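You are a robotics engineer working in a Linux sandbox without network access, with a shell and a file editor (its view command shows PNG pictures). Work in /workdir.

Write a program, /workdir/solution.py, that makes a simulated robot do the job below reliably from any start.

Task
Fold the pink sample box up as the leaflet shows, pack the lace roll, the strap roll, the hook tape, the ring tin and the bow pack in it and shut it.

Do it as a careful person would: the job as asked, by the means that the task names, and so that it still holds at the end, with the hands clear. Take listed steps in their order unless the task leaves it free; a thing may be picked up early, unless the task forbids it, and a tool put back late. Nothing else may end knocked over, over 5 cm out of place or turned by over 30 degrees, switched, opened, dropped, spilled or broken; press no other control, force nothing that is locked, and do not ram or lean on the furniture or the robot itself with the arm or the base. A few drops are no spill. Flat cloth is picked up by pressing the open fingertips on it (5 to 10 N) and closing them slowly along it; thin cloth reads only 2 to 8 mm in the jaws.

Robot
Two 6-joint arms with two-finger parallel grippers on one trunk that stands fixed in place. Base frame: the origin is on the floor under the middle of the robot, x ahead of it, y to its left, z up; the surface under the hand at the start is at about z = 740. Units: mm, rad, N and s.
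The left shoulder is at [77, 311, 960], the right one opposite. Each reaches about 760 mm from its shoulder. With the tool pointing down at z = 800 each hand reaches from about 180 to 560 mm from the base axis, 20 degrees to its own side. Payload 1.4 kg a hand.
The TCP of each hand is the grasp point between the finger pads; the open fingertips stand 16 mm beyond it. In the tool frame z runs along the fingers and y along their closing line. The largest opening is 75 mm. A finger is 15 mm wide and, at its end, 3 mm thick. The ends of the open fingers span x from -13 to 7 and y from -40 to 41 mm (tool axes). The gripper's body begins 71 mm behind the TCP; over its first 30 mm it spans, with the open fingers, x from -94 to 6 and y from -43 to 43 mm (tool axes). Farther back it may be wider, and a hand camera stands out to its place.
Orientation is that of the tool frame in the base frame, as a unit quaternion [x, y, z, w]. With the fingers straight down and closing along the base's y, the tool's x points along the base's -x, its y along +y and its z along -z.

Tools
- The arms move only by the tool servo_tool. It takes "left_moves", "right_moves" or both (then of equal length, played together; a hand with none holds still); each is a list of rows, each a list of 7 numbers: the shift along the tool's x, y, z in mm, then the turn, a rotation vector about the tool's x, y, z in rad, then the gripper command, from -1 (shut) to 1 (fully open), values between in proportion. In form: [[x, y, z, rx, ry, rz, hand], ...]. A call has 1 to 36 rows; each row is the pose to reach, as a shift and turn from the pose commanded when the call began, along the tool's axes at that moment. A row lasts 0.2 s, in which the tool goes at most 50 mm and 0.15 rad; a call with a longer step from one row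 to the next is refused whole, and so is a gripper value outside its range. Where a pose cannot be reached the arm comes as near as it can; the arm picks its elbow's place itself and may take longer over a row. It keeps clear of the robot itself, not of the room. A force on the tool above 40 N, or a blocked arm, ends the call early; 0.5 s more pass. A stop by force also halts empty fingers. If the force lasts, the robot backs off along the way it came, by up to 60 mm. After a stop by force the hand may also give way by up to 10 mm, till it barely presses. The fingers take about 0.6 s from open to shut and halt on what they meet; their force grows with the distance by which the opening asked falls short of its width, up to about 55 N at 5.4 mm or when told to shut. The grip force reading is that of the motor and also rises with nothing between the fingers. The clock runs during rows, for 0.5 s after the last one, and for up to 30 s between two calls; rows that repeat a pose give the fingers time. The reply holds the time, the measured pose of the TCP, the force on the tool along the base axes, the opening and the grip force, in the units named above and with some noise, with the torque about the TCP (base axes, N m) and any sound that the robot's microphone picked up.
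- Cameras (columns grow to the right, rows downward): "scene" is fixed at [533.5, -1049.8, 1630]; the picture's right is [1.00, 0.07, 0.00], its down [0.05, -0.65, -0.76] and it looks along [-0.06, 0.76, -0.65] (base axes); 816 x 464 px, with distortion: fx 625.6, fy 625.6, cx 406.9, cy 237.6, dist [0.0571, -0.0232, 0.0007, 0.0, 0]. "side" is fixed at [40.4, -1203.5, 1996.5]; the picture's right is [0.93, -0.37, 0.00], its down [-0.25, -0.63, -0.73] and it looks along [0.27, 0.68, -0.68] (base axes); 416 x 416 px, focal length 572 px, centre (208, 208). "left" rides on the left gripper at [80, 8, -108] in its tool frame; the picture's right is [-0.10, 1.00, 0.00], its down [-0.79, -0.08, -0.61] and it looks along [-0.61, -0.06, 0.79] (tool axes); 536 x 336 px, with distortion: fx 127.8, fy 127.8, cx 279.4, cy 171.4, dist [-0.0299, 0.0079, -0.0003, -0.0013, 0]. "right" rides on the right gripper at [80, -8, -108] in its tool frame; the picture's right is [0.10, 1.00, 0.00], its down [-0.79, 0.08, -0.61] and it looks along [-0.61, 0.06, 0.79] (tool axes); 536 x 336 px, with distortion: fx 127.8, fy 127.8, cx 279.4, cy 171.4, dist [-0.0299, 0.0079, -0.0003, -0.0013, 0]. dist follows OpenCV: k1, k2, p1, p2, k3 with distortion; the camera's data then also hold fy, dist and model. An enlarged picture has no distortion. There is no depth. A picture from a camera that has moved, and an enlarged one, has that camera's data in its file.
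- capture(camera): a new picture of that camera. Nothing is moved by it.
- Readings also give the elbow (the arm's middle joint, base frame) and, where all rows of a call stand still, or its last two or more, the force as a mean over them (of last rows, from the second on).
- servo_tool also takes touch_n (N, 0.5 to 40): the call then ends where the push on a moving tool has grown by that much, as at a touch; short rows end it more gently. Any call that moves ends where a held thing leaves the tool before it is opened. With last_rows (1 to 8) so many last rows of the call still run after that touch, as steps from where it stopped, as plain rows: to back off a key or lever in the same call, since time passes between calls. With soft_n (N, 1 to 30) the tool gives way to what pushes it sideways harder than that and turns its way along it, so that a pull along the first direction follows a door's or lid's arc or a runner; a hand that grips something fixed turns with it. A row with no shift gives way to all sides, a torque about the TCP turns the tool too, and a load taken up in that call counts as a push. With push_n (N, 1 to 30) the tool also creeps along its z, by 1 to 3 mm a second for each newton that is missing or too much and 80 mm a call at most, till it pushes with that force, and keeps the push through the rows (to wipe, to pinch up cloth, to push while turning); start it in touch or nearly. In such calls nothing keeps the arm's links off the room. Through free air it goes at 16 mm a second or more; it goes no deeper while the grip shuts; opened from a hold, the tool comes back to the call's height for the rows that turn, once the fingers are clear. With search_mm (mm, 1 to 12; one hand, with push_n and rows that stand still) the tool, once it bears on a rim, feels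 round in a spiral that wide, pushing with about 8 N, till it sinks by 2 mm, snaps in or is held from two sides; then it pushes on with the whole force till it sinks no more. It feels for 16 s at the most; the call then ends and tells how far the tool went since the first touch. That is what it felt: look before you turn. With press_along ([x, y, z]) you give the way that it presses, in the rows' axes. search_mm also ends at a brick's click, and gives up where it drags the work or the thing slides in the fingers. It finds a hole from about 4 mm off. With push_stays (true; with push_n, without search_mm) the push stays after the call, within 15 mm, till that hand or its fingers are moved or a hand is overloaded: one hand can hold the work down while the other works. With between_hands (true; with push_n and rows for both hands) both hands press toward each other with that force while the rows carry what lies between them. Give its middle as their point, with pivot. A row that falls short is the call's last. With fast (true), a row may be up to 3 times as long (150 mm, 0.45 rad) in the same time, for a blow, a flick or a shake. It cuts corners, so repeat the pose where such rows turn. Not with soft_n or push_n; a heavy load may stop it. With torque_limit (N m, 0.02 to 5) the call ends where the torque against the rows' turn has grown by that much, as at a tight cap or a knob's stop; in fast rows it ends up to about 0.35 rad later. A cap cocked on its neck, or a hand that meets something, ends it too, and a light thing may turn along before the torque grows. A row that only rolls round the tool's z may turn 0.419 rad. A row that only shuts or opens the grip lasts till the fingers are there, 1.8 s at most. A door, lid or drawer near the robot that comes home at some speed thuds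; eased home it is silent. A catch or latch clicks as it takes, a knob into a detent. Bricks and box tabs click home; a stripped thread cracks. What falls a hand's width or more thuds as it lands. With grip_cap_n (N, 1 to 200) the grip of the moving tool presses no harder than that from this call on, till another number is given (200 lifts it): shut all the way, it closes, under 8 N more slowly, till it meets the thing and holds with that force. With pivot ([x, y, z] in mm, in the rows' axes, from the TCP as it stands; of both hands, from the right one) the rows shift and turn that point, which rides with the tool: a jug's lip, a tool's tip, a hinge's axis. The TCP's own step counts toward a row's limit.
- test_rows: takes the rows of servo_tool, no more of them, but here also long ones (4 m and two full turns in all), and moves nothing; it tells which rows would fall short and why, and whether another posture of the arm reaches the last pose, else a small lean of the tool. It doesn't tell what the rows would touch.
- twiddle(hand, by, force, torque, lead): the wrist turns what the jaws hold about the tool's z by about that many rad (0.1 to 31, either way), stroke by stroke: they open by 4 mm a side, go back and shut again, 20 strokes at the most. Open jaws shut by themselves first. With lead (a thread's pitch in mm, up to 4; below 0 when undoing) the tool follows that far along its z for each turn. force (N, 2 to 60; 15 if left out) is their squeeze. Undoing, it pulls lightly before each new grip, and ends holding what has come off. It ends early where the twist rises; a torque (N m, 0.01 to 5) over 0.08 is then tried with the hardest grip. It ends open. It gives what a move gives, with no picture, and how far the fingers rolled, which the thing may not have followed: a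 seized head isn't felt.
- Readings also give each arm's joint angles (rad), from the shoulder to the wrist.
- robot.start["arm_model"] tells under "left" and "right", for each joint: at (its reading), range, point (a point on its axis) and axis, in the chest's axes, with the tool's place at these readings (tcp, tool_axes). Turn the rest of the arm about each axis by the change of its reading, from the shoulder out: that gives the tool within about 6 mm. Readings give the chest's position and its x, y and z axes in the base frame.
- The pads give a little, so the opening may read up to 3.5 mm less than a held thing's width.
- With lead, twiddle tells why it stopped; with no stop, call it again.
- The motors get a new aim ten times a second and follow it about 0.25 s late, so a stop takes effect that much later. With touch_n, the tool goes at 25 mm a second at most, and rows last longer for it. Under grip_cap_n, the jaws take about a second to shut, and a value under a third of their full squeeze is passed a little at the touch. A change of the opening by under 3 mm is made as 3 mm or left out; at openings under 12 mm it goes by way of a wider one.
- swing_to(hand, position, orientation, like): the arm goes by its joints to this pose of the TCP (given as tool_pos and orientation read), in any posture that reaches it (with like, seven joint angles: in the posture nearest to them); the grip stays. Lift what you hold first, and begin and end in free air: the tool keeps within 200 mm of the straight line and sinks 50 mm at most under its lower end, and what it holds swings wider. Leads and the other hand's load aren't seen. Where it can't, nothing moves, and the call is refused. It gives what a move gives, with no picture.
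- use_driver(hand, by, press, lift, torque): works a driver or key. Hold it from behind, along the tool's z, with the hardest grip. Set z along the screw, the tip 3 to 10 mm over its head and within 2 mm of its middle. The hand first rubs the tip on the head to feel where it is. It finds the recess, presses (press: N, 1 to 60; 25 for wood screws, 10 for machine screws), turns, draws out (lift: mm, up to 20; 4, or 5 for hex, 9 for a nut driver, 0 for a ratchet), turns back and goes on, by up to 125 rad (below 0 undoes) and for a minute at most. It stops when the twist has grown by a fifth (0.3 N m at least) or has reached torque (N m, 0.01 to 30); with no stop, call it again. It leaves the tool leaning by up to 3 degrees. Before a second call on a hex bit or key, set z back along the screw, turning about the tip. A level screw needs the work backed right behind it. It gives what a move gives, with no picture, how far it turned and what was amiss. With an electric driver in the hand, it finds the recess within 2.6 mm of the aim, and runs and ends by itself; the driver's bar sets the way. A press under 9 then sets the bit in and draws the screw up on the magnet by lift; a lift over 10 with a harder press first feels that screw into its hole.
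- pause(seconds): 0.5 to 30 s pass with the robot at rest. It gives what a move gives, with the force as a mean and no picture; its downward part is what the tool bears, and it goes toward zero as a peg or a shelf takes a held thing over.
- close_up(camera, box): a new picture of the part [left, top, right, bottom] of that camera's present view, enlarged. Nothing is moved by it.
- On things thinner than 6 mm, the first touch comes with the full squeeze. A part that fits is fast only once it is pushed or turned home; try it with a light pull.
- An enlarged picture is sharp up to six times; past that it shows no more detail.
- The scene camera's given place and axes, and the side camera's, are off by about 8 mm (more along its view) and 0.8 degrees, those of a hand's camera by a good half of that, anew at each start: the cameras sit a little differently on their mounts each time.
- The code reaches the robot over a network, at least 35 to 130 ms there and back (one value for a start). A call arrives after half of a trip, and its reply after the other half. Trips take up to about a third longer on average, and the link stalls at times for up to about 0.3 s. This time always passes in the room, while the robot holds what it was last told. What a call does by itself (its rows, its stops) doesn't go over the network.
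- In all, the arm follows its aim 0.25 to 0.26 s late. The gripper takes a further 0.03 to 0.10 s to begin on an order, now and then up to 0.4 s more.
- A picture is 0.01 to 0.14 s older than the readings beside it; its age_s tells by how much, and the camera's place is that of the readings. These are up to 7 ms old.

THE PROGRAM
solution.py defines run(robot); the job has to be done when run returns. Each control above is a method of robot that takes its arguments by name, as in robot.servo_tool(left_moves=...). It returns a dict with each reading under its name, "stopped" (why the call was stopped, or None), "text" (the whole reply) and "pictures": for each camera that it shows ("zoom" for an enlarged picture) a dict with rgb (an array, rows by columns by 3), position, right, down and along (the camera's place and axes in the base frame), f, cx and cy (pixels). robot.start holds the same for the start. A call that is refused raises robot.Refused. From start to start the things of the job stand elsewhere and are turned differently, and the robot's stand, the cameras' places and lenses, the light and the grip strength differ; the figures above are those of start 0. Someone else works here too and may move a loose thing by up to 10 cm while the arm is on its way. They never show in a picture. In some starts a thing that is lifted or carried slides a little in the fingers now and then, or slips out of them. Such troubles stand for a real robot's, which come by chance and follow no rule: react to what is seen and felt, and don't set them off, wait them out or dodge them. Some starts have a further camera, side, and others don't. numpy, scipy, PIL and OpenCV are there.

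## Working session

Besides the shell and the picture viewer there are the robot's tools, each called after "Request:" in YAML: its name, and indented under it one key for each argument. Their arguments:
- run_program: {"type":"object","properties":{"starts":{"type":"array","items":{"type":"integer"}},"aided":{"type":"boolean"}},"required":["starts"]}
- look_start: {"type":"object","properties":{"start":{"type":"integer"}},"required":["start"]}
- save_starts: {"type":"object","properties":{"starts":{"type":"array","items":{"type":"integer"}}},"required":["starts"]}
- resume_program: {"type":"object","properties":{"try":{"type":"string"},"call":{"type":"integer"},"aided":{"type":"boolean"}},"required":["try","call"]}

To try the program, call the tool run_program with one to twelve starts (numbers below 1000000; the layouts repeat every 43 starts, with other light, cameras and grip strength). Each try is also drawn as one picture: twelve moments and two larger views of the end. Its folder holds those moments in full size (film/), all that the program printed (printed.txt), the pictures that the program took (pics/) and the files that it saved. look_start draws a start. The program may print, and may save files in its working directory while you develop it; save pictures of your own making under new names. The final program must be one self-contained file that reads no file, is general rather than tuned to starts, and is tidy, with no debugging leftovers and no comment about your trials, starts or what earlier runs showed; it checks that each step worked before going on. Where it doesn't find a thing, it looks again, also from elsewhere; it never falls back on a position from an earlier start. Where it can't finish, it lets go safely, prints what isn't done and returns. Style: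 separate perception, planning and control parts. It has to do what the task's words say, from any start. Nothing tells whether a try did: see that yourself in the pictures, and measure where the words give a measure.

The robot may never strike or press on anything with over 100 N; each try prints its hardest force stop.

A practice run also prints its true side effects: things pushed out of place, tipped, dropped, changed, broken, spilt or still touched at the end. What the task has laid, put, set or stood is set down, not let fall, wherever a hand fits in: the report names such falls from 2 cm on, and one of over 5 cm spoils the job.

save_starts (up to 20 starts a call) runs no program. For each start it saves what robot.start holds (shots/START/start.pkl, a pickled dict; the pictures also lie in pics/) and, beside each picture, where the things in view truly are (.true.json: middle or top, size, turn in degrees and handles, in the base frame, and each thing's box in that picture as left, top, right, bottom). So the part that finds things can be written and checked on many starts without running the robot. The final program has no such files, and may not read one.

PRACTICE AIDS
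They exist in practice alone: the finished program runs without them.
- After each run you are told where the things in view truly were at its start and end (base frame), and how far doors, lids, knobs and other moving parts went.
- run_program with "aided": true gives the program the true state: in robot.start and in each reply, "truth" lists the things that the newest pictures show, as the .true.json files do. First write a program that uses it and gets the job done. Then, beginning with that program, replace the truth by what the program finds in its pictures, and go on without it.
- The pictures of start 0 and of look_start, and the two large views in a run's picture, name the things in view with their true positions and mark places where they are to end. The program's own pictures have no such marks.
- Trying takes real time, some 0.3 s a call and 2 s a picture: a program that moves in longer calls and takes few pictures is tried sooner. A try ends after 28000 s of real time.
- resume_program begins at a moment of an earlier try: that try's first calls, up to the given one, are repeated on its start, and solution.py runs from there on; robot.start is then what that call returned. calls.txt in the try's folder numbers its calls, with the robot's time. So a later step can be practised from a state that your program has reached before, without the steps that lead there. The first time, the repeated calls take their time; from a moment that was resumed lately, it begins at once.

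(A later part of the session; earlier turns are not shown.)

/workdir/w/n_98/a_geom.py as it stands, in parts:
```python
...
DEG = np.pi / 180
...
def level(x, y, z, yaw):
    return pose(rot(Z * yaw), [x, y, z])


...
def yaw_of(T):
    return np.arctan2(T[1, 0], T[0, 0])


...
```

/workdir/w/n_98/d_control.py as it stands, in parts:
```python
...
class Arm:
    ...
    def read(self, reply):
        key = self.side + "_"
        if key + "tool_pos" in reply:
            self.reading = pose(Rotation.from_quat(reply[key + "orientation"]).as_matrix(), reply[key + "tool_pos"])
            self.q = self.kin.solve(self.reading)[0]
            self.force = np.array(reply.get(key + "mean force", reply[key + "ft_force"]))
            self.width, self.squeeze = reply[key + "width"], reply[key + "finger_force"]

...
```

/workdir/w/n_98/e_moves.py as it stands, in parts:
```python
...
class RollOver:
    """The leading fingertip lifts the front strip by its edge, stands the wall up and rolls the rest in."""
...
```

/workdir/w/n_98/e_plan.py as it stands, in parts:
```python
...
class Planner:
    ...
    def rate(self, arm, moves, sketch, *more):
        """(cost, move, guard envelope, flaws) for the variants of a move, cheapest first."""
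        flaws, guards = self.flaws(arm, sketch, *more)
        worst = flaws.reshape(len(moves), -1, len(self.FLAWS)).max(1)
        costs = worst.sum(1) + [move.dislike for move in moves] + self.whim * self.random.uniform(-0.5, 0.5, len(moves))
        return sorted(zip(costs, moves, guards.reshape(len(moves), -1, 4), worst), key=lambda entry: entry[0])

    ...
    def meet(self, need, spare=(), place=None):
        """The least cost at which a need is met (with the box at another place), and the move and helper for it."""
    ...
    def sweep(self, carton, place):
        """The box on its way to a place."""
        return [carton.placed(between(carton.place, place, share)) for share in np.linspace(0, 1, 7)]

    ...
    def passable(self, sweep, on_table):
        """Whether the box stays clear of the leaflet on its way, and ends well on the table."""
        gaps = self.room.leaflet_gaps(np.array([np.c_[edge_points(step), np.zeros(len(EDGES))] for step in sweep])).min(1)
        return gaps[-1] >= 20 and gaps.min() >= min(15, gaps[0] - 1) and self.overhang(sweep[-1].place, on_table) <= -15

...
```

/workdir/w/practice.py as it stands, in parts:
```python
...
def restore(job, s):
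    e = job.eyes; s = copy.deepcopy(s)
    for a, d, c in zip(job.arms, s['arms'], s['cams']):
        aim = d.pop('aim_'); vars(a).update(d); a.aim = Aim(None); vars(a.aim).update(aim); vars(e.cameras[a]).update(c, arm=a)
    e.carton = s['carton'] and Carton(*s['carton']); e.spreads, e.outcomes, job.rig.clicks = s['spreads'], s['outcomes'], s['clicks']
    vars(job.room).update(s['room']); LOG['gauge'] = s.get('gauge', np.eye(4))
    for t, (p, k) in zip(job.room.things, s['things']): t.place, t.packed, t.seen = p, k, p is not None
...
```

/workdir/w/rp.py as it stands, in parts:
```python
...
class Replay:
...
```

View /workdir/runs/098_start21/film/11_1434s.png

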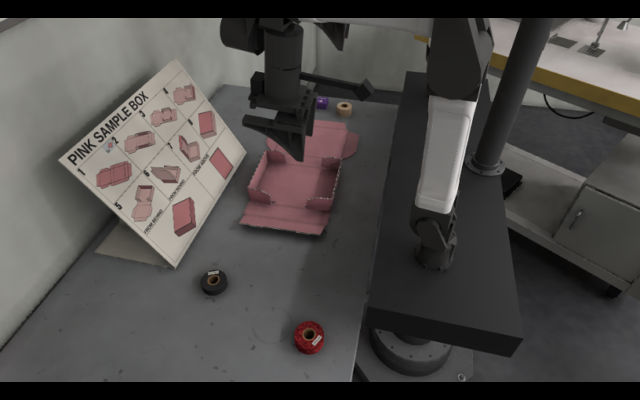

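```bash
cd /workdir; cat > w/q5.py <<'E'
exec(open('/workdir/w/rp.py').read())
np.set_printoptions(precision=2,suppress=True,linewidth=200)
R=Replay(98,21); job=R.job; restore(job,R.log['states'][572]); c=job.carton; P=job.planner; room=job.room
print(c.place[:3,3],yaw_of(c.place)/DEG, {k:v for k,v in vars(room).items() if k not in('things','rivals')})
for t in room.things: print(t.name,t.place[:3,3])
need=RollOver.need(job.arms,c)
for arm,g in need.moves.items():
    for e in P.rate(arm,*g,None)[:3]: print(arm.side,round(e[0],2),e[3])
for arm,g in need.helpers.items():
    for e in P.rate(arm,*g,None)[:3]: print(arm.side,round(e[0],2),e[3])
for x in range(350,531,30):
  for y in (-80,-40,0,40,80,130):
    row=[]
    for yaw in range(140,221,20):
        pl=level(x,y,room.height,yaw*DEG); sw=P.sweep(c,pl)
        row.append('%d %4.1f'%(P.passable(sw,False),P.meet(need,room.things,pl)[0]))
    print(x,y,row)
E
OMP_NUM_THREADS=1 python3 w/q5.py; cat n/b_model.py | sed -n 150,277p
```

```text
[369.55  34.69 743.7 ] -179.93088147308185 {'height': np.float64(744.0526737988006), 'near_edge': 180, 'ends': (np.float64(-427.5), np.float64(760.0)), 'leaflet_foot': np.float64(549.0538837230322), 'leaflet_span': (np.int64(-66), np.int64(387))}
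lace roll [249.   450.5  744.05]
strap roll [464.   368.5  744.05]
hook tape [ 301.   -342.5   744.05]
ring tin [ 509.5  -372.    744.05]
bow pack [ 391.83 -371.67  744.05]
left 0.0 [0. 0. 0. 0. 0. 0. 0. 0. 0.]
left 0.24 [0. 0. 0. 0. 0. 0. 0. 0. 0.]
left 0.24 [0. 0. 0. 0. 0. 0. 0. 0. 0.]
right 0.08 [0.   0.08 0.   0.   0.   0.   0.   0.   0.  ]
right 0.09 [0.   0.09 0.   0.   0.   0.   0.   0.   0.  ]
right 0.11 [0.   0.11 0.   0.   0.   0.   0.   0.   0.  ]
350 -80 ['0 10.0', '1 10.0', '1 10.0', '1 10.0', '1 10.0']
350 -40 ['0 10.0', '1 10.0', '1 10.0', '1 10.0', '0 10.0']
350 0 ['0 10.0', '1 10.0', '1 10.0', '1 10.0', '0 10.0']
350 40 ['0 10.0', '1 10.0', '1 10.0', '0 10.0', '0 10.0']
350 80 ['0 10.0', '1 10.0', '1 10.0', '0 10.0', '0 10.0']
350 130 ['0 10.0', '1 10.0', '1 10.0', '0 10.0', '0 10.0']
380 -80 ['0 10.0', '1 10.0', '1 10.0', '1 10.0', '1 10.0']
380 -40 ['0 10.0', '1 10.0', '1 10.0', '1 10.0', '0 10.0']
380 0 ['0 10.0', '1 10.0', '1 10.0', '1 10.0', '0 10.0']
380 40 ['0 10.0', '1 10.0', '1 10.0', '0 10.0', '0  4.9']
380 80 ['0 10.0', '1 10.0', '1 10.0', '0 10.0', '0 10.0']
380 130 ['0 10.0', '1 10.0', '1 10.0', '0 10.0', '0 10.0']
410 -80 ['0 10.0', '0 10.0', '1 10.0', '1 10.0', '0 10.0']
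410 -40 ['0 10.0', '0 10.0', '1 10.0', '0 10.0', '0  3.3']
410 0 ['0 10.0', '0 10.0', '1 10.0', '0  4.6', '0  4.4']
410 40 ['0 10.0', '0 10.0', '1 10.0', '0  4.9', '0  4.7']
410 80 ['0 10.0', '0 10.0', '0 10.0', '0 10.0', '0 10.0']
410 130 ['0 10.0', '0 10.0', '0 10.0', '0 10.0', '0 10.0']
440 -80 ['0 10.0', '0 10.0', '0 10.0', '0 10.0', '0  3.6']
440 -40 ['0 10.0', '0 10.0', '0 10.0', '0  4.0', '0  3.9']
440 0 ['0 10.0', '0 10.0', '0  4.4', '0  4.2', '0 10.0']
440 40 ['0 10.0', '0 10.0', '0 10.0', '0 10.0', '0 10.0']
440 80 ['0 10.0', '0 10.0', '0 10.0', '0 10.0', '0 10.0']
440 130 ['0 10.0', '0 10.0', '0 10.0', '0 10.0', '0 10.0']
470 -80 ['0 10.0', '0 10.0', '0 10.0', '0  3.2', '0  3.8']
470 -40 ['0 10.0', '0 10.0', '0 10.0', '0  3.7', '0  4.7']
470 0 ['0 10.0', '0 10.0', '0 10.0', '0 10.0', '0 10.0']
470 40 ['0 10.0', '0 10.0', '0 10.0', '0 10.0', '0 10.0']
470 80 ['0 10.0', '0 10.0', '0 10.0', '0 10.0', '0 10.0']
470 130 ['0 10.0', '0 10.0', '0 10.0', '0 10.0', '0 10.0']
500 -80 ['0 10.0', '0 10.0', '0 10.0', '0  4.1', '0  5.3']
500 -40 ['0 10.0', '0 10.0', '0 10.0', '0 10.0', '0 10.0']
500 0 ['0 10.0', '0 10.0', '0 10.0', '0 10.0', '0 10.0']
500 40 ['0 10.0', '0 10.0', '0 10.0', '0 10.0', '0 10.0']
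500 80 ['0 10.0', '0 10.0', '0 10.0', '0 10.0', '0 10.0']
500 130 ['0 10.0', '0 10.0', '0 10.0', '0 10.0', '0 10.0']
530 -80 ['0 10.0', '0 10.0', '0 10.0', '0  6.2', '0 10.0']
530 -40 ['0 10.0', '0 10.0', '0 10.0', '0 10.0', '0 10.0']
530 0 ['0 10.0', '0 10.0', '0 10.0', '0 10.0', '0 10.0']
530 40 ['0 10.0', '0 10.0', '0 10.0', '0 10.0', '0 10.0']
530 80 ['0 10.0', '0 10.0', '0 10.0', '0 10.0', '0 10.0']
530 130 ['0 10.0', '0 10.0', '0 10.0', '0 10.0', '0 10.0']
              "lid": Panel("back wall", Y, 126.7, band(98, 126.7, 279.6)),
              "lid flap": Panel("lid", Y, 279.6, band(92.4, 279.6, 316.3, 80.6))}
    for name, s in (("right", 1), ("left", -1)):
        panels[name + " side"] = Panel("base", s * X, 101.5, mirrored(
            s, [(101.5, -78.5), (146.5, -78.5), (146.5, 78.5), (101.5, 78.5)]))
        panels[name + " front ear"] = Panel(name + " side", -Y, 78.3, mirrored(
            s, [(104.3, -78.5), (104.3, -137.1), (134.5, -137.1), (144.6, -116.9), (144.6, -78.5)]))
        panels[name + " back ear"] = Panel(name + " side", Y, 78.3, mirrored(
            s, [(104.3, 78.5), (144.6, 78.5), (144.6, 110.4), (134.6, 130.5), (104.3, 130.5)]))
        panels[name + " lid wing"] = Panel("lid", s * X, 97, mirrored(
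            s, [(98, 132), (111, 138.1), (119.9, 148), (127.2, 159.6), (134.1, 173.4), (134.2, 258.5), (98, 272.8)]))
    return panels


PANELS = make_panels()
NAMES = list(PANELS)
# The panels' outlines as half planes (n, d), the same number for each.
OUTLINES = np.array([np.resize(np.c_[p.normals, p.offsets], (7, 3)) for p in PANELS.values()])


def outside(points):
    """How far points (..., panel, point, 2) lie outside their panels' outlines."""
    return np.max(OUTLINES[..., :2] @ np.swapaxes(points, -1, -2) - OUTLINES[..., 2:], -2)


@functools.lru_cache(512)
def folded_frames(angles):
    frames = []
    for panel, angle in zip(PANELS.values(), angles):
        parent = np.eye(4) if panel.parent is None else frames[NAMES.index(panel.parent)]
        frames.append(parent @ about(panel.axis, panel.crease, angle * DEG))
    return np.array(frames)


class Carton:
    """Where the box lies and how far each crease is folded."""

    def __init__(self, place, folds=None):
        self.place = place
        self.folds = {name: 0.0 for name in PANELS}
        self.folds.update(folds or {})

    def folded(self, folds):
        return Carton(self.place, {**self.folds, **folds})

    def placed(self, place):
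        return Carton(place, self.folds)

    def frames(self):
        """For each panel, the pose that takes its flat coordinates to the base frame."""
        return self.place @ folded_frames(tuple(self.folds.values()))

    def frame(self, name):
        return self.frames[NAMES.index(name)]

    def corners(self, name):
        corners = PANELS[name].corners
        return apply(self.frame(name), np.c_[corners, np.full(len(corners), CARD / 2)])


def card_gaps(frames, balls):
    """Distances (..., panel, ball) from balls to the panels."""
    local = (balls[..., None, :, :3] - frames[..., None, :3, 3]) @ frames[..., :3, :3]
    return np.hypot(np.maximum(outside(local[..., :2]), 0), local[..., 2] - CARD / 2) - balls[..., None, :, 3] - CARD / 2


class Thing:
    """Something to pack: a drum or a block that stands on the table."""

    def __init__(self, name, size, is_round):
        self.name, self.size, self.is_round = name, np.array(size, float), is_round
        self.height = self.size[2]
        self.radius = self.size[0] / 2 if is_round else length(self.size[:2]) / 2
        self.place = None           # the middle of its underside
        self.seen = self.packed = False

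    def corners(self, place=None):
        """Points whose convex hull it is."""
        turns = np.arange(0, 360, 15)
        outline = np.c_[cosd(turns), sind(turns)] if self.is_round else np.array([(1, 1), (-1, 1), (-1, -1), (1, -1)])
        points = [(*point, z) for z in (0, self.height) for point in outline * self.size[:2] / 2]
        return apply(self.place if place is None else place, points)

    def gaps(self, balls, place=None):
        local = np.abs(apply(inverse(self.place if place is None else place), balls[..., :3]) - Z * self.height / 2)
        if self.is_round:
            beside = np.maximum(length(local[..., :2]) - self.radius, 0)
        else:
            beside = length(np.maximum(local[..., :2] - self.size[:2] / 2, 0))
        return np.hypot(beside, np.maximum(local[..., 2] - self.height / 2, 0)) - balls[..., 3]


class Room:
    """The table, the leaflet that leans on its stand at the back, and the things to pack."""

    LEAFLET_LEAN = 0.2

    def __init__(self):
        self.height = 740.0
        # Until they have been seen, the bounds of the free space are taken to be tight.
        self.near_edge, self.ends = 0.0, (0.0, 0.0)
        self.leaflet_foot, self.leaflet_span = 560.0, (-400.0, 400.0)
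        self.rivals = []            # states, other than the likeliest, in which the box may be standing in the way
        self.things = [Thing("lace roll", (54, 54, 24), True), Thing("strap roll", (52, 52, 18), True),
                       Thing("hook tape", (48, 48, 28), True), Thing("ring tin", (47, 47, 20), True),
                       Thing("bow pack", (60, 40, 22), False)]

    @property
    def loose_things(self):
        return [thing for thing in self.things if not thing.packed]

    def leaflet_gaps(self, balls):
        before = self.leaflet_foot + self.LEAFLET_LEAN * (balls[..., 2] - self.height) - balls[..., 0]
        beside = np.maximum(self.leaflet_span[0] - balls[..., 1], balls[..., 1] - self.leaflet_span[1])
        return np.maximum(before, beside) - balls[..., 3]

    def has_room_for(self, carton):
        """Whether the box can be there at all, unlike its likenesses on the leaflet."""
        return carton.place[0, 3] > self.near_edge - 10 and self.leaflet_gaps(np.pad(carton.corners("base"), ((0, 0), (0, 1)))).min() > -30

    def shelf_gaps(self, balls):
        """Past the table's ends there may be furniture."""
        return np.minimum(balls[..., 1] - self.ends[0] + 120, self.ends[1] + 20 - balls[..., 1]) - balls[..., 3]

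    def thing_gaps(self, balls, spare=()):
        gaps = [thing.gaps(balls) for thing in self.things if thing.place is not None and thing not in spare]
        return np.min(gaps + [np.full(balls.shape[:-1], np.inf)], 0)
```

```bash
cd /workdir; sed -n 1,140p n/b_model.py; grep -h "lock_front" runs/098_start*/log.txt | cut -c1-140 | head -30
```

```text
# ---------------------------------------------------------------------------
# Models: arm, hand, carton, the things to pack, and the room
# ---------------------------------------------------------------------------

JOINTS = [0, 1, 3, 4, 5, 6]                                  # the six that move, of the seven read
STIFFNESS = np.array([80, 80, 80, 10, 10, 10.0])             # N m per rad
BACKLASH = np.array([2, 5.5, 3, 3, 3.5, 2]) * 1e-3
LINK_FLEX = np.radians([0, 0.05, 0.15, 0.7, 1.1, 0])         # rad per N m that the readings miss
LINK_MASSES = np.triu(np.tile([1.5, 1.0, 0.45, 0.4, 0.7], (6, 1)), -1)      # what each joint bears, kg
TIP = np.array([0, 0, 16.0])


class Kinematics:
    """One arm's chain. The methods take single values or stacks of them."""

    def __init__(self, start, side):
        model, chest = start["arm_model"][side], np.array(start["chest position"])
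        self.at = np.array(model["at"])[JOINTS]
        self.range = np.array(model["range"])[JOINTS]
        self.points = np.array(model["point"])[JOINTS] + chest
        self.axes = unit(np.array(model["axis"])[JOINTS])
        self.spins = np.array([about(a, p, np.pi / 2) - about(a, p, -np.pi / 2) for a, p in zip(self.axes, self.points)]) / 2
        self.tool = pose(Rotation.from_matrix(np.array(model["tool_axes"]).T).as_matrix(), np.array(model["tcp"]) + chest)
        T, p, a = self.chain(np.array([0, 0, 0, 0, np.pi / 2, 0]))
        forearm = p[3] - p[2]
        self.origin, self.shoulder = p[0], p[1] - p[0]
        self.links = length(p[2] - p[1]), np.hypot(forearm[0], forearm[2]), p[4][2] - p[3][2]
        self.crank = np.arctan2(forearm[0], forearm[2])
        self.range[2, 0] = np.arccos(0.97) - self.crank         # the elbow is never quite stretched
        self.wrist = apply(inverse(T), [p[3][0], p[3][1], p[4][2]])
        self.upright = T[:3, :3]
        self.signs = np.sign([a[0][2], a[4][0], a[5][2]])

    def chain(self, q):
        """The tool's pose, and a point on and the direction of each joint's axis."""
        angle = (q - self.at)[..., None, None]
        links = np.eye(4) + np.sin(angle) * self.spins + (1 - np.cos(angle)) * (self.spins @ self.spins)
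        for j in range(1, 6):
            links[..., j, :, :] = links[..., j - 1, :, :] @ links[..., j, :, :]
        return links[..., 5, :, :] @ self.tool, carry(links, self.points), carry(links, self.axes) - links[..., :3, 3]

    def forward(self, q):
        return self.chain(q)[0]

    def solve(self, T):
        """Joint angles for a tool pose, and their margin to the ends of travel (below 0: no reach)."""
        upper, fore, last = self.links
        wx, wy, wz = np.moveaxis(carry(T, self.wrist) - self.origin, -1, 0)
        yaw = np.arctan2(wy, wx)
        rx, ry, rz = np.moveaxis(T[..., :3, :3] @ self.upright.T, (-2, -1), (0, 1))
        ahead, aside = np.cos(yaw) * rx + np.sin(yaw) * ry, np.cos(yaw) * ry - np.sin(yaw) * rx
        pitch = np.arctan2(ahead[2], rz[2]) % (2 * np.pi)
        out = np.hypot(wx, wy) - self.shoulder[0] - last * np.sin(pitch)
        up = wz - self.shoulder[2] - last * np.cos(pitch)
        c = (out ** 2 + up ** 2 - upper ** 2 - fore ** 2) / (2 * upper * fore)
        bend = np.arccos(np.clip(c, -1, 1))
        lift = np.arctan2(out, up) - np.arctan2(fore * np.sin(bend), upper + fore * np.cos(bend))
        elbow = bend - self.crank
        q = np.stack([yaw * self.signs[0], lift, elbow, pitch - lift - elbow,
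                      np.pi / 2 + np.arcsin(np.clip(-aside[2], -1, 1)) * self.signs[1],
                      np.arctan2(aside[0], aside[1]) * self.signs[2]], -1)
        return q, np.minimum(self.margin(q), 4 * (0.97 - c))

    def margin(self, q):
        return np.minimum(q - self.range[:, 0], self.range[:, 1] - q).min(-1)

    def within(self, q, margin=0.015):
        return np.clip(q, self.range[:, 0] + margin, self.range[:, 1] - margin)

    def gravity(self, q):
        """Joint torques from the arm's own weight."""
        T, p, a = self.chain(q)
        centres = np.concatenate([(p[..., 1:3, :] + p[..., 2:4, :]) / 2, p[..., 3:5, :],
                                  carry(T, np.array([-44, 0, -100.0]))[..., None, :]], -2)
        levers = LINK_MASSES @ centres - LINK_MASSES.sum(1)[:, None] * p
        return -9.81e-3 * (a[..., 0] * levers[..., 1] - a[..., 1] * levers[..., 0])

    def balls(self, q, hand):
        """A hand's balls (x, y, z, radius), then those of the wrist and the links, in the base frame."""
        T, p, _ = self.chain(q)
        wrist = carry(T, self.wrist)
        spine = np.concatenate([p[..., 1:4, :], wrist[..., None, :]], -2)
        centres = np.concatenate([carry(T[..., None, :, :], hand[..., :3]), LINK_BALLS[:, :4] @ spine], -2)
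        radii = np.r_[hand.reshape(-1, *hand.shape[-2:])[0, :, 3], LINK_BALLS[:, 4]]
        return np.concatenate([centres, np.broadcast_to(radii[:, None], centres.shape[:-1] + (1,))], -1)


def both_sides(balls):
    return [(x, side * y, z, r) for x, y, z, r in balls for side in (1, -1)]


# Shares of shoulder, elbow, forearm's end and wrist in each ball's centre; its radius.
LINK_BALLS = np.array([(0, 0, 0, 1, 36), (0, 0, 0.5, 0.5, 40)] + [(0, t, 1 - t, 0, 42) for t in (0, 0.2, 0.4, 0.6, 0.8, 1)]
                      + [(t, 1 - t, 0, 0, 48) for t in (0.25, 0.5)])
FINGER_BALLS = np.array(both_sides([(x, 2, z, 2) for z in (14, 2, -12, -28, -46, -66) for x in (4, -5 - 0.74 * (14 - z))]
                                   + [(-20, 2, -46, 2), (1, 7, -28, 6), (0, 11, -46, 9)]))
HAND_CORE = [(-44, 0, -135, 34), (-44, 0, -178, 36), (84, 0, -108, 25), (50, 0, -135, 14), (15, 0, -138, 14)]
BODY_BALLS = np.array(both_sides([(-74, 23, -91, 20), (-44, 23, -91, 20), (-14, 23, -91, 20),
                                  (-70, 44, -118, 20), (-18, 44, -118, 20)]) + HAND_CORE, float)
# The wider envelope by which the robot keeps its hands apart.
GUARD_BALLS = np.array(both_sides([(8, 52, -5, 22), (-20, 45, -50, 16), (-88, 74, -132, 22), (-55, 78, -130, 20),
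                                   (-22, 84, -130, 20), (-95, 28, -82, 16), (-20, 30, -92, 18)]) + HAND_CORE, float)


def hand_balls(width):
    """The fingers, this far open, and the gripper's body as balls in the tool frame."""
    spread = np.r_[np.sign(FINGER_BALLS[:, 1]), np.zeros(len(BODY_BALLS))][:, None] * [0, 0.5, 0, 0]
    return np.vstack([FINGER_BALLS, BODY_BALLS]) + np.asarray(width, float)[..., None, None] * spread


CARD = 2.8
WALL = 47.0         # the height of a standing wall's top over the table


class Panel:
    """A convex piece of the blank, in the flat: its crease lies `at` from the base's middle, along `out`."""

    def __init__(self, parent, out, at, corners):
        self.parent, self.out = parent, np.array(out, float)
        self.crease = self.out * at + Z * CARD / 2
        self.axis = cross(self.out, Z)
        corners = np.array(corners, float)
        if cv2.contourArea(corners.astype(np.float32), True) < 0:
            corners = corners[::-1]
        self.corners = corners
        sides = np.roll(corners, -1, 0) - corners
        self.normals = unit(np.c_[sides[:, 1], -sides[:, 0]])
        self.offsets = np.sum(self.normals * corners, 1)
        reach = corners @ self.out[:2] - at
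        self.depth = reach.max()
        self.edge = np.r_[corners[reach > self.depth - 1].mean(0), CARD / 2]      # the middle of its outer edge


def make_panels():
    """The blank. Its x points to the right side wall and its y from the front strip to the lid."""
    def band(half, near, far, far_half=None):
        far_half = far_half or half
        return [(-half, near), (half, near), (far_half, far), (-far_half, far)]
437/845s >> lock_front RollOver(l name=front wall side=1 lean=0 along=0) Hold(r lean=12 spot=(0, 35) turn=300 tilt=0) cost 3.0
540/1018s >> lock_front RollOver(l name=front wall side=1 lean=0 along=0) Hold(r lean=12 spot=(20, 35) turn=300 tilt=0) cost 2.6
476/852s >> lock_front RollOver(l name=front wall side=1 lean=0 along=0) Hold(r lean=12 spot=(20, 35) turn=300 tilt=0) cost 3.0
554/998s >> lock_front RollOver(l name=front wall side=1 lean=-16 along=20) Hold(r lean=12 spot=(20, 35) turn=300 tilt=0) cost 3.1
480/868s >> lock_front RollOver(l name=front wall side=1 lean=0 along=0) Hold(r lean=12 spot=(20, 35) turn=300 tilt=0) cost 2.2
628/1119s >> lock_front RollOver(l name=front wall side=1 lean=0 along=0) Hold(r lean=12 spot=(20, 35) turn=300 tilt=0) cost 2.3
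543/1024s >> lock_front RollOver(l name=front wall side=1 lean=0 along=0) Hold(r lean=12 spot=(20, 35) turn=300 tilt=0) cost 2.1
748/1322s >> lock_front RollOver(l name=front wall side=1 lean=8 along=20) Hold(r lean=12 spot=(20, 35) turn=300 tilt=0) cost 2.9
722/1344s >> lock_front RollOver(l name=front wall side=1 lean=-8 along=0) Hold(r lean=12 spot=(20, 35) turn=300 tilt=0) cost 2.4
680/1363s >> lock_front RollOver(l name=front wall side=1 lean=-16 along=0) Hold(r lean=12 spot=(20, 35) turn=300 tilt=0) cost 3.1
557/972s >> lock_front RollOver(l name=front wall side=1 lean=0 along=0) Hold(r lean=12 spot=(20, 35) turn=300 tilt=0) cost 2.5
```

```bash
cd /workdir; cat n/f_skills.py
```

```text
# ---------------------------------------------------------------------------
# Control: the skills, each a planned move carried out under the eyes
# ---------------------------------------------------------------------------

def displacement(first, second):
    """How far the box's corners lie apart at two places."""
    return length(Carton(first).corners("base") - Carton(second).corners("base")).max()


class Skills:
    def __init__(self, rig, eyes, planner):
        self.rig, self.eyes, self.planner, self.room = rig, eyes, planner, eyes.room
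        self.squeeze = 15           # on a flat panel's edge: enough to lift it, too little to make the standing finger skid
        self.flap_is_in = False

    @property
    def carton(self):
        return self.eyes.carton or Carton(level(430, 60, self.room.height, 0))

    # -- getting about and looking --

    def rise(self, arm, height=85):
        self.rig.shift(arm, 12 * Z, step=18)
        self.rig.move({arm: [Aim(arm.pose_at(self.planner.raised(arm, arm.aim.tool, height)))]})

    def travel(self, arm, aim, load=None):
        """Up and across, to over an aim. An empty hand takes the aim's opening first."""
        rig = self.rig
        way, cost = self.planner.route(arm, aim, self.carton, load)
        if cost > 3 * UNFIT:
            raise Trouble("no clear way for the %s arm" % arm.side)
        arm.bias[:] = 0
        if np.abs(way[0] - arm.q).max() > 0.03:
            rig.move({arm: [Aim(arm.pose_at(way[0]))]}, hold=2 * arm.adrift)
        if load is None:
            rig.anchor(arm)
            across = [Aim(None, aim.width)] * 2 + [Aim(arm.pose_at(q)) for q in way[1:]]
            rig.move({arm: across}, step=38, swing=True, hold=1, grip_cap_n=200)
        else:
            rig.move({arm: [Aim(arm.pose_at(q)) for q in way[1:]]}, step=28, swing=True, hold=1)

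    def go(self, arm, tool):
        if length(arm.aim.tool[:3, 3] - tool[:3, 3]) > 20 or length(rotvec(arm.aim.tool[:3, :3].T @ tool[:3, :3])) > 0.1:
            self.travel(arm, Aim(tool, 75))
            if length(arm.aim.tool[:3, 3] - tool[:3, 3]) > 20:
                self.rig.move({arm: [Aim(tool)]}, hold=1)

    def park(self, arm):
        self.go(arm, parking(arm))

    def look(self, arm, drift=3):
        """Bring the belief about the box up to date, from where the hand is."""
        eyes = self.eyes
        if not (eyes.track(eyes.shoot(arm, edge_points(self.carton)), drift) or eyes.track(eyes.shoot(arm), 3 * drift)):
            raise Trouble("the box is not as expected")
        return self.carton

    def inspect(self, arm, names, elsewhere=False):
        """Go where some panels and the rest of the box show well, and measure the folds afresh."""
        self.park(self.rig.other(arm))
        self.go(arm, self.planner.inspection_pose(self.eyes.cameras[arm], self.carton, names, elsewhere))
        self.eyes.doubt_folds()
        return self.look(arm, 6)

    def approach(self, arm, aim_for, tolerance=1.5):
        """Go over a pose that is tied to the box, make sure that the box is still there, and go down to it."""
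        before = self.carton
        self.travel(arm, aim_for(before))
        carton = self.look(arm)
        if displacement(before.place, carton.place) > 22:
            raise Trouble("the box has been moved")
        aim = aim_for(carton)
        self.rig.move({arm: [Aim(shifted(aim.tool, Z * (arm.aim.tool[2, 3] - aim.tool[2, 3]) * 0.9), aim.width), aim]}, step=25, hold=1)
        self.rig.settle(arm, tolerance)
        return carton

    def hold_down(self, hold):
        self.park(self.rig.other(hold.arm))
        carton = self.approach(hold.arm, lambda carton: hold.aim(carton, 8), 2)
        self.rig.move({hold.arm: [hold.aim(carton), hold.aim(carton, 0, True)]}, step=10, hold=1)
        return carton

    def let_go(self):
        """Take both hands off the card."""
        for action in (self.rig.unload, lambda arm: self.rig.grip(arm, min(75, arm.width + 22), hold=2), self.rise):
            for arm in self.rig.arms:
                with contextlib.suppress(Trouble):
                    action(arm)

    # -- folding with one hand --

    def lift_off(self, grip, stand, tilt):
        """Open the jaws over a standing finger, then take the hand up."""
        rig, arm = self.rig, grip.arm
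        rig.move({arm: [stand(tilt, 75, ask=75)] * 3}, step=8)
        rig.move({arm: [stand(tilt, 75, 0), stand(tilt - 4, 75, 0, height=8), stand(0, 75, 0, height=32)]}, step=22, turn=0.1, hold=1)
        rig.anchor(arm)

    def stroke(self, grip, dip, squeeze, peak):
        """Pinch a panel's edge, tilt the hand about the standing finger and let the jaws close, up to this fold at most.

        Gives "skidded" if the standing finger gave way, "reached" if the fold got to the peak, else None.
        """
        rig, arm, carton, press = self.rig, grip.arm, self.carton, grip.press
        rest, outcome = grip.rest(carton), None
        inset, tilt = grip.inset(rest), grip.TILT
        least, squeeze = grip.limits(rest, peak, squeeze)

        def stand(tilt, width, press=press, ask=None, height=0):
            return grip.stand(carton, tilt, inset, height, width, press, ask)

        rig.move({arm: [stand(-dip, 75, 0, 75, 6 + dip)]}, step=15, hold=1)
        rig.settle(arm)
        rig.move({arm: [stand(-dip, 75, 0), stand(-dip, 75)]}, step=10, hold=1)
        with contextlib.suppress(Slip):
            rig.move({arm: [stand(-dip, grip.span(rest, 0), ask=least - 1.5)]}, hold=4, grip_cap_n=squeeze)
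            slack = arm.width - grip.span(rest, 0)
            if slack < -12 and rest < 25:
                tilt, outcome = 0, "skidded"
            else:
                rig.move({arm: [stand(t, max(least, grip.span(rest, t) + slack)) for t in np.linspace(0, tilt, 9)]}, step=12, turn=0.08)
                if rest > 14:
                    rig.move({arm: [stand(tilt, arm.width)]}, step=8, hold=5)
                outcome = "reached" if arm.width < least + 2 else None
        self.lift_off(grip, stand, tilt)
        self.eyes.expect([{grip.name: rest + more} for more in (22, 0, 36, 50)], 8)
        self.look(arm, 6)
        return outcome

    def raise_panel(self, grip, enough, peak):
        """Bend a panel up from the table, stroke by stroke, until it stays at this angle."""
        arm, misses, dip = grip.arm, 0, 3
        self.park(self.rig.other(arm))
        start = self.approach(arm, lambda carton: grip.stand(carton, 0, grip.inset(grip.rest(carton)), 30, 75, ask=75), 3)
        while grip.rest(self.carton) < enough and misses < 3 and displacement(start.place, self.carton.place) < 30:
            before = grip.rest(self.carton)
            outcome = self.stroke(grip, dip if before < 8 else 2, self.squeeze, peak)
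            gain = grip.rest(self.carton) - before
            if outcome == "skidded":
                dip, self.squeeze = 7 - dip, max(11, self.squeeze - 1.5)
            elif gain < 10 and before < 30:
                self.squeeze = min(19, self.squeeze + 1.5)
                if gain < 4 and before < 8:
                    grip.strain()
            elif outcome == "reached" and peak_for(grip.rest(self.carton)) > peak - 35:
                peak += np.clip((enough + 3 - grip.rest(self.carton)) / 0.66, 0, 12)
            misses += gain < 4
        self.rise(arm)
        self.inspect(arm, [grip.name])

    def overfold(self, grip, peak, wanted):
        """Press a standing panel over to a peak, from which it should spring back to the wanted angle."""
        rig, arm, tilt = self.rig, grip.arm, grip.TILT
        self.park(rig.other(arm))
        carton = self.approach(arm, lambda carton: grip.stand(carton, 10, grip.inset(grip.rest(carton)), 45, 75, ask=75), 3)
        inset = grip.inset(grip.rest(carton))

        def stand(tilt, width, press=grip.press, ask=None, height=0):
            return grip.stand(carton, tilt, inset, height, width, press, width if ask is None else ask)

        flush, tilts = grip.opening(inset, 90 + tilt), np.linspace(10, tilt, 7)
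        rig.move({arm: [stand(10, 75, 0, height=6)]}, step=15, hold=1)
        rig.settle(arm)
        rig.move({arm: [stand(10, 75, 0), stand(10, 75)]}, step=10, hold=1)
        self.eyes.expect([{grip.name: wanted - 1}, {grip.name: 72}, {}], 8)
        with contextlib.suppress(Slip):
            rig.move({arm: list(map(stand, tilts, np.linspace(70, flush, 7)))}, step=8, turn=0.06, grip_cap_n=30)
            widths = np.linspace(flush, grip.opening(inset, peak), 4)[1:]
            rig.move({arm: [stand(tilt, width, ask=width - 2) for width in np.repeat(widths, 2)]}, step=8, hold=16)
        rig.move({arm: list(map(stand, tilts[::-1], np.linspace(32, 75, 7)))}, step=8, turn=0.08)
        self.lift_off(grip, stand, 10)
        self.rise(arm)

    def crease(self, grip, wanted):
        """Press a standing panel over, each time farther, until it springs back to this angle."""
        peak, start = peak_for(wanted) + grip.lag, self.carton
        for _ in range(3):
            self.overfold(grip, min(peak, grip.utmost), wanted)
            done = any(grip.rest(self.inspect(grip.arm, [grip.name], again)) > wanted - 2 for again in (False, True))
            if done or peak >= grip.utmost or displacement(start.place, self.carton.place) > 18:
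                break
            peak += np.clip((wanted - grip.rest(self.carton)) / 0.66, 3, 8)

    def clasp(self, arm, aim, squeeze):
        """Go down over a standing panel and take it between the fingers."""
        self.rig.move({arm: [aim]}, step=15, hold=1)
        self.rig.grip(arm, 0, hold=3, grip_cap_n=squeeze)
        if not 1 < arm.width < 16:
            raise Trouble("the fingers have missed the card")

    def bend_back(self, clasp):
        """Take some of the set out of a fold."""
        rig, arm, name = self.rig, clasp.arm, clasp.grip.name
        self.park(rig.other(arm))
        carton = self.approach(arm, lambda carton: clasp.aim(carton, 45, 30))
        rest, far = carton.folds[name], clasp.ends[-1].folds[name]
        self.clasp(arm, clasp.aim(carton), 20)
        self.eyes.expect([{name: rest - less} for less in (10, 0, 22)], 8)
        rig.move({arm: [clasp.aim(carton.folded({name: angle})) for angle in np.linspace(rest, far, 6)]}, step=10, hold=3)
        rig.move({arm: [clasp.aim(carton.folded({name: far + 25}))]}, step=10)
        rig.grip(arm, 25, hold=2)
        rig.shift(arm, -40 * arm.aim.tool[:3, 2], step=20)
        self.rise(arm)
        self.inspect(arm, [name])

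    # -- moving the box --

    def draw(self, clasp):
        """Draw the box along by a standing wall."""
        rig, arm = self.rig, clasp.arm
        self.park(rig.other(arm))
        carton = self.approach(arm, lambda carton: clasp.aim(carton, 45, 32))
        self.clasp(arm, clasp.aim(carton), 20)
        sweep = self.planner.sweep(carton, clasp.ends[-1].place)
        rig.move({arm: [clasp.aim(state) for state in sweep]}, step=12, turn=0.06, hold=2)
        self.eyes.believe(sweep[-1])
        rig.grip(arm, 28, hold=2)
        self.rise(arm)
        self.look(arm, 9)

    def drag(self, hold):
        """Drag the flat blank along under the fingertips."""
        arm, carton = hold.arm, self.hold_down(hold)
        aim = hold.aim(carton.placed(hold.places[-1]), 0, True)
        aim.force = aim.force + 0.35 * hold.press * unit(hold.places[-1][:3, 3] - carton.place[:3, 3] + 1e-6)
        self.rig.move({arm: [aim]}, step=10, hold=2)
        self.rig.move({arm: [Aim(arm.true(), force=-Z * hold.press)]}, step=15, hold=1)
        self.eyes.believe(carton.placed(shifted(carton.place, (arm.true() - hold.aim(carton).tool)[:3, 3] * [1, 1, 0])))
        self.rise(arm)
        self.look(arm, 12)

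    # -- folding with two hands --

    def fold_ear(self, roll, hold):
        rig, arm, side = self.rig, roll.arm, PANELS[roll.name].parent
        self.hold_down(hold)
        carton = self.approach(arm, lambda carton: roll.entry(carton, 45))
        rig.move({arm: [roll.entry(carton)]}, step=15)
        self.clasp(arm, roll.aim(carton, roll.first), 20)
        self.eyes.expect([{roll.name: angle, side: carton.folds[side]} for angle in (85, 65, 45)] + [{}], [8, 3])
        rig.move({arm: [roll.aim(carton, angle) for angle in np.linspace(roll.first, roll.last, 8)]}, step=10, hold=15)
        rig.move({arm: [roll.aim(carton, angle) for angle in (135, 115, 100, 90)]}, step=12)
        rig.grip(arm, 20, hold=2)
        self.rise(arm)
        self.rise(hold.arm)
        self.inspect(arm, [roll.name])

    def stand_front(self, roll, hold):
        """Stand the front wall up by its strip and catch it between the fingers."""
        rig, arm = self.rig, roll.arm
        self.hold_down(hold)
        carton = self.approach(arm, lambda carton: shifted_aim(roll.aim(carton, roll.from_rest(carton)[0]), 8 * Z), 0.8)
        self.eyes.expect([dict(zip(roll.PANELS, angles))
                          for angles in ((86, 84, 10, 95, 95), (86, 70, 5, 95, 95), *roll.FALLEN)] + [{}], [6, 8, 4, 5, 5])
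        steps = roll.from_rest(carton)
        rig.move({arm: [roll.aim(carton, step) for step in steps]}, step=6, grip_cap_n=20)
        catch = roll.NARROW if steps[-1] in roll.CARRY else roll.CATCH
        for first, last, rows in zip(steps[-1:] + catch, catch, (7, 3, 3)):
            rig.knead(arm, [roll.aim(carton, step) for step in np.linspace(first, last, rows + 1)[1:]], step=8)
        self.rise(hold.arm)
        self.park(hold.arm)
        if self.look(arm).folds["front wall"] < 65:
            raise Trouble("the wall has got away")
        return carton

    def roll_front(self, roll, hold):
        """Stand the front wall up and roll its strip over the ears, till the fingers have the double wall between them."""
        rig, arm = self.rig, roll.arm
        carton = self.stand_front(roll, hold)
        self.eyes.expect([dict(zip(roll.PANELS + ("left side", "right side"), angles))
                          for angles in ((90, 84, 96, 90, 90, 89, 89), *roll.FALLEN[3:6])], 4)
        for step in roll.ROLL:
            rig.knead(arm, [roll.aim(carton, step)], step=8)
        if arm.tip()[2] > self.room.height + 28:
            raise Trouble("the strip has caught on an ear")
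        for squeeze in (25, 40):
            if arm.width > 14:
                rig.knead(arm, [roll.aim(carton, (12, 10, 0, 15, 0, 1), 0)], step=8, hold=4, grip_cap_n=squeeze)
        return carton

    def straddle_front(self, roll):
        """Go down over a front wall that stands by itself."""
        self.park(self.rig.other(roll.arm))
        carton = self.approach(roll.arm, lambda carton: roll.aim(carton, (19, 60, 0, 30, 0, 0)), 1)
        self.rig.move({roll.arm: [roll.aim(carton, (19, 12, 0, 30, 0, 0))]}, step=12, hold=1)
        return carton

    def seat_tabs(self, roll, carton, squeeze):
        """Pinch the double wall, which brings the tabs over their slots, and stroke it downward."""
        rig, arm = self.rig, roll.arm
        if arm.width > 10.5:
            rig.knead(arm, [roll.aim(carton, (8, 10, 0, 9, 0, 1), 0)], step=8, hold=6, grip_cap_n=45)
        if not 5 < arm.width < 12:
            raise Trouble("the inner wall has not gone home")
        rig.knead(arm, [Aim(None, 14)] * 2 + [roll.aim(carton, (10, 21, 0, 14, 0, 0))], step=8, hold=1)
        rig.knead(arm, [roll.aim(carton, (8, 21, 0, 10, 0, 0), 0)], step=8, hold=5, grip_cap_n=squeeze)
        rig.knead(arm, [roll.aim(carton, (8, height, 0, 10, 0, down), 0) for height, down in ((19, 7), (6, 14))], step=5, hold=4)
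        with contextlib.suppress(Slip):
            rig.unload(arm)

    def press_top(self, roll, carton):
        """Press on the front wall's top."""
        rig, arm = self.rig, roll.arm
        rig.move({arm: [roll.aim(carton, (3, 58, 0, 0, 0, 0))]}, step=15, hold=3, grip_cap_n=10)
        rig.settle(arm)
        rig.move({arm: [roll.aim(carton, (3, 48, 0, 0, 0, press)) for press in (0, 22)]}, step=8, hold=3)
        rig.move({arm: [roll.aim(carton, (3, height, 0, 0, 0, 0)) for height in (48, 62)]}, step=15)

    def lock_front(self, roll, hold=None):
        """Make the double front wall and seat its tabs in the base; they click as they go home."""
        rig, arm, seated = self.rig, roll.arm, self.rig.clicks + 1
        carton = self.roll_front(roll, hold) if hold else self.straddle_front(roll)
        for squeeze in (14, 11, 16, 10, 12, 18, 10, 13, 11, 15):
            if rig.clicks < seated:
                self.seat_tabs(roll, carton, squeeze)
        rig.knead(arm, [Aim(None, 28)], hold=2)
        rig.move({arm: [roll.aim(carton, (17, 75, 0, 28, 0, 0))]}, step=20, hold=1)
        rig.anchor(arm)
        carton = self.look(arm, 6)
        if carton.folds["front wall"] > 80:
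            self.press_top(roll, carton)
        self.rise(arm)
        self.inspect(arm, roll.PANELS)

    def crease_lid(self, lift, hold):
        """Lift the lid by a wing, so far that it stays off the table."""
        rig, arm = self.rig, lift.arm
        self.hold_down(hold)
        carton = self.approach(arm, lambda carton: shifted_aim(lift.aim(carton, 0, 30), 45 * Z))
        self.clasp(arm, lift.aim(carton, 0), 10)
        self.eyes.expect([{"back wall": angle, "lid": angle / 6} for angle in (15, 6, 24, 0)], [5, 3])
        rig.move({arm: [lift.aim(carton, angle) for angle in np.linspace(0, lift.TOP, 7)]}, step=18, hold=8)
        rig.move({arm: [lift.aim(carton, angle) for angle in np.linspace(lift.TOP, 18, 5)]}, step=22)
        rig.grip(arm, 25, hold=2)
        rig.shift(arm, -35 * arm.aim.tool[:3, 2], step=20)
        self.rise(hold.arm)
        self.look(arm, 6)

    def lift_lid(self, push):
        """Push the lid up from where it rests, through the move's steps."""
        arm, steps = push.arm, push.from_rest(self.carton)
        carton = self.approach(arm, lambda carton: shifted_aim(push.aim(carton, steps[0]), 38 * carton.place[:3, 1]), 3)
        self.rig.move({arm: [push.aim(carton, step) for step in steps]}, step=14, hold=2)
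        return carton

    def stand_lid(self, push, hold):
        """Push the back wall upright and let it sink back to where it rests."""
        rig, arm = self.rig, push.arm
        self.hold_down(hold)
        carton = self.lift_lid(push)
        self.eyes.expect(LidPush.RESTS, [6, 8])
        rig.wait(5)
        rig.move({arm: [push.aim(carton, step) for step in push.RAISE[:2:-1]]}, step=20)
        rig.shift(arm, 40 * carton.place[:3, 1], step=20)
        self.rise(hold.arm)
        self.inspect(hold.arm, ["back wall"])

    def lower_lid(self, push, tuck):
        """One hand brings the lid over while the other chocks the box and then goes over the lid's corner."""
        rig, arm, chock = self.rig, push.arm, Chock(tuck.grip, push.grip.along)
        self.hold_down(chock)
        carton = self.lift_lid(push)
        self.eyes.expect([{"back wall": 90, "lid": lid} for lid in (62, 72, 82, 42)] + LidPush.RESTS[1::4], [2, 4])
        for step in push.SHUT:
            if sum(step[:2]) > carton.folds["back wall"] + carton.folds["lid"]:
                rig.move({arm: [push.aim(carton, step)]}, step=6, hold=1)
                rig.settle(arm, 3.5)
        rig.move({arm: [push.aim(carton, push.BEAR)]}, step=6, hold=1)
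        rig.move({chock.arm: [chock.aim(carton), chock.aim(carton, 6)]}, step=10)
        rig.move({chock.arm: [chock.aim(carton, 24), chock.aim(carton, 115), tuck.on_lid(carton, 46, -10, 70)]}, step=18, hold=2)
        seen = self.look(chock.arm, 6)
        self.eyes.expect([{"back wall": 90, "lid": lid, "lid flap": flap} for lid, flap in ((90, 90), (82, 90), (76, 66))] + LidPush.RESTS,
                         [4, 5, 6])
        if seen.folds["back wall"] + seen.folds["lid"] < 140 or displacement(carton.place, seen.place) > 35:
            raise Trouble("the lid has not come over")
        return seen

    def back_up(self, chock, carton):
        """Take a hand off the lid and chock the box from behind with it."""
        rig, arm = self.rig, chock.arm
        rig.unload(arm)
        off = shifted_aim(arm.aim, 14 * Z + 3 * carton.place[:3, 1])
        rig.move({arm: [off] + [chock.aim(carton, height) for height in (48, 22, 8)]}, step=12, hold=2)
        rig.settle(arm, 2)
        rig.move({arm: [chock.aim(carton), chock.aim(carton, 0, True)]}, step=8, hold=1)

    def lead_flap(self, tuck, carton, tilt, width):
        """Bend the flap in between the fingers and take the lid down. True if it has gone home, which it cannot with the flap outside."""
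        rig, arm = self.rig, tuck.arm
        rig.move({arm: [tuck.on_lid(carton, 67, tilt, 70, 1.2)]}, step=10, hold=1)
        rig.knead(arm, [tuck.on_lid(carton, 67, tilt, opening, 1.2) for opening in np.linspace(70, width, 6)], hold=1)
        for step in tuck.LEAD:
            rig.knead(arm, [tuck.corner(carton, step)], step=5, turn=0.05, hold=2)
            rig.settle(arm, 2)
        steps = [(step[0], *tuck.pinch(carton, *step[:3]), step[3])] + tuck.PRESS
        for first, last in zip(steps, steps[1:]):
            if arm.tip()[2] > self.room.height + WALL + 2:
                rig.knead(arm, [tuck.on_lid(carton, *step) for step in np.linspace(first, last, 5)[1:]], step=6, turn=0.06, hold=2)
            arm.bias /= 2
        return arm.tip()[2] < self.room.height + WALL + 6

    def shut_lid(self, push, tuck):
        """Take the lid over by its corner, lead the flap down behind the front wall and press the lid home."""
        rig, arm, chock, self.flap_is_in = self.rig, tuck.arm, Chock(push.grip, tuck.grip.along), False
        flap, carton = self.carton.folds["lid flap"], self.lower_lid(push, tuck)
        tilt, width = tuck.pinch(carton, 67, np.clip(flap, 55, 70), 28)
        rig.move({arm: [tuck.on_lid(carton, 54, tilt, 70), tuck.on_lid(carton, 66, tilt, 70, 1.2)]}, step=10, hold=2)
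        self.back_up(chock, carton)
        if not any(self.lead_flap(tuck, carton, tilt, width) for _ in range(3)):
            raise Trouble("the flap does not go in")
        rig.move({chock.arm: [chock.aim(carton, height) for height in (0, 24)]}, step=15)
        for hand in (chock.arm, arm):
            self.rise(hand, 210)
        self.flap_is_in = True
        rig.wait(3)
        self.inspect(arm, ["back wall"])

    # -- picking and placing --

    def refind(self, arm, thing, reach):
        """From over a thing: where it lies now. In the box it shows less well."""
        score, place = self.eyes.spot(self.eyes.shoot(arm, thing.corners()), thing, reach)
        if score < (0.27 if lies_inside(self.carton, thing) else 0.42):
            raise Trouble("the %s is not where it should be" % thing.name)
        thing.place, thing.seen = place, True

    def transfer(self, pick, put):
        """Pick a thing up and set it down elsewhere; a place in the box goes along with the box."""
        rig, arm, thing = self.rig, pick.arm, pick.thing
        self.park(rig.other(arm))
        self.travel(arm, pick.aim(ask=pick.width))
        rig.move({arm: [pick.aim(60)]}, hold=1)
        self.refind(arm, thing, 12)
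        rig.move({arm: [pick.aim(32, place=thing.place)]}, step=20, hold=1)
        rig.settle(arm, 1.2)
        rig.move({arm: [pick.aim(place=thing.place)]}, step=12, hold=1)
        rig.grip(arm, 0, hold=4, grip_cap_n=14)
        if abs(arm.width - pick.span + 1) > 5:
            raise Trouble("the fingers have missed the " + thing.name)
        held, origin, target = inverse(arm.aim.tool) @ thing.place, thing.place, put.place
        try:
            self.travel(arm, put.aim(), thing)
            thing.place, before = arm.aim.tool @ held, self.carton.place
            if lies_inside(self.carton, thing):
                target = self.look(arm).place @ inverse(before) @ target
                if displacement(before, self.carton.place) > 22:
                    raise Trouble("the box has been moved")
        except Trouble:
            if arm.width > pick.span - 8:
                thing.place = arm.aim.tool @ held
                self.travel(arm, pick.aim(place=origin), thing)
                self.set_down(pick, origin)
            raise
        self.set_down(put, target)

    def set_down(self, grasp, place):
        rig, arm, thing = self.rig, grasp.arm, grasp.thing
        height = arm.aim.tool[2, 3] - grasp.aim(place=place).tool[2, 3]
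        rig.move({arm: [grasp.aim(height, place=place), grasp.aim(min(height, 34), place=place)]}, step=18, hold=1)
        rig.settle(arm, 1.5)
        rig.move({arm: [grasp.aim(-1, place=place)]}, step=10, hold=2)
        if arm.width < grasp.span - 8:
            raise Trouble("the %s has slipped" % thing.name)
        rig.grip(arm, grasp.span + 9, hold=3)
        rig.move({arm: [grasp.aim(30, place=place), grasp.aim(70, place=place)]}, step=16, hold=1)
        rig.grip(arm, 75, hold=2)
        thing.place = place
        self.refind(arm, thing, 15)
```

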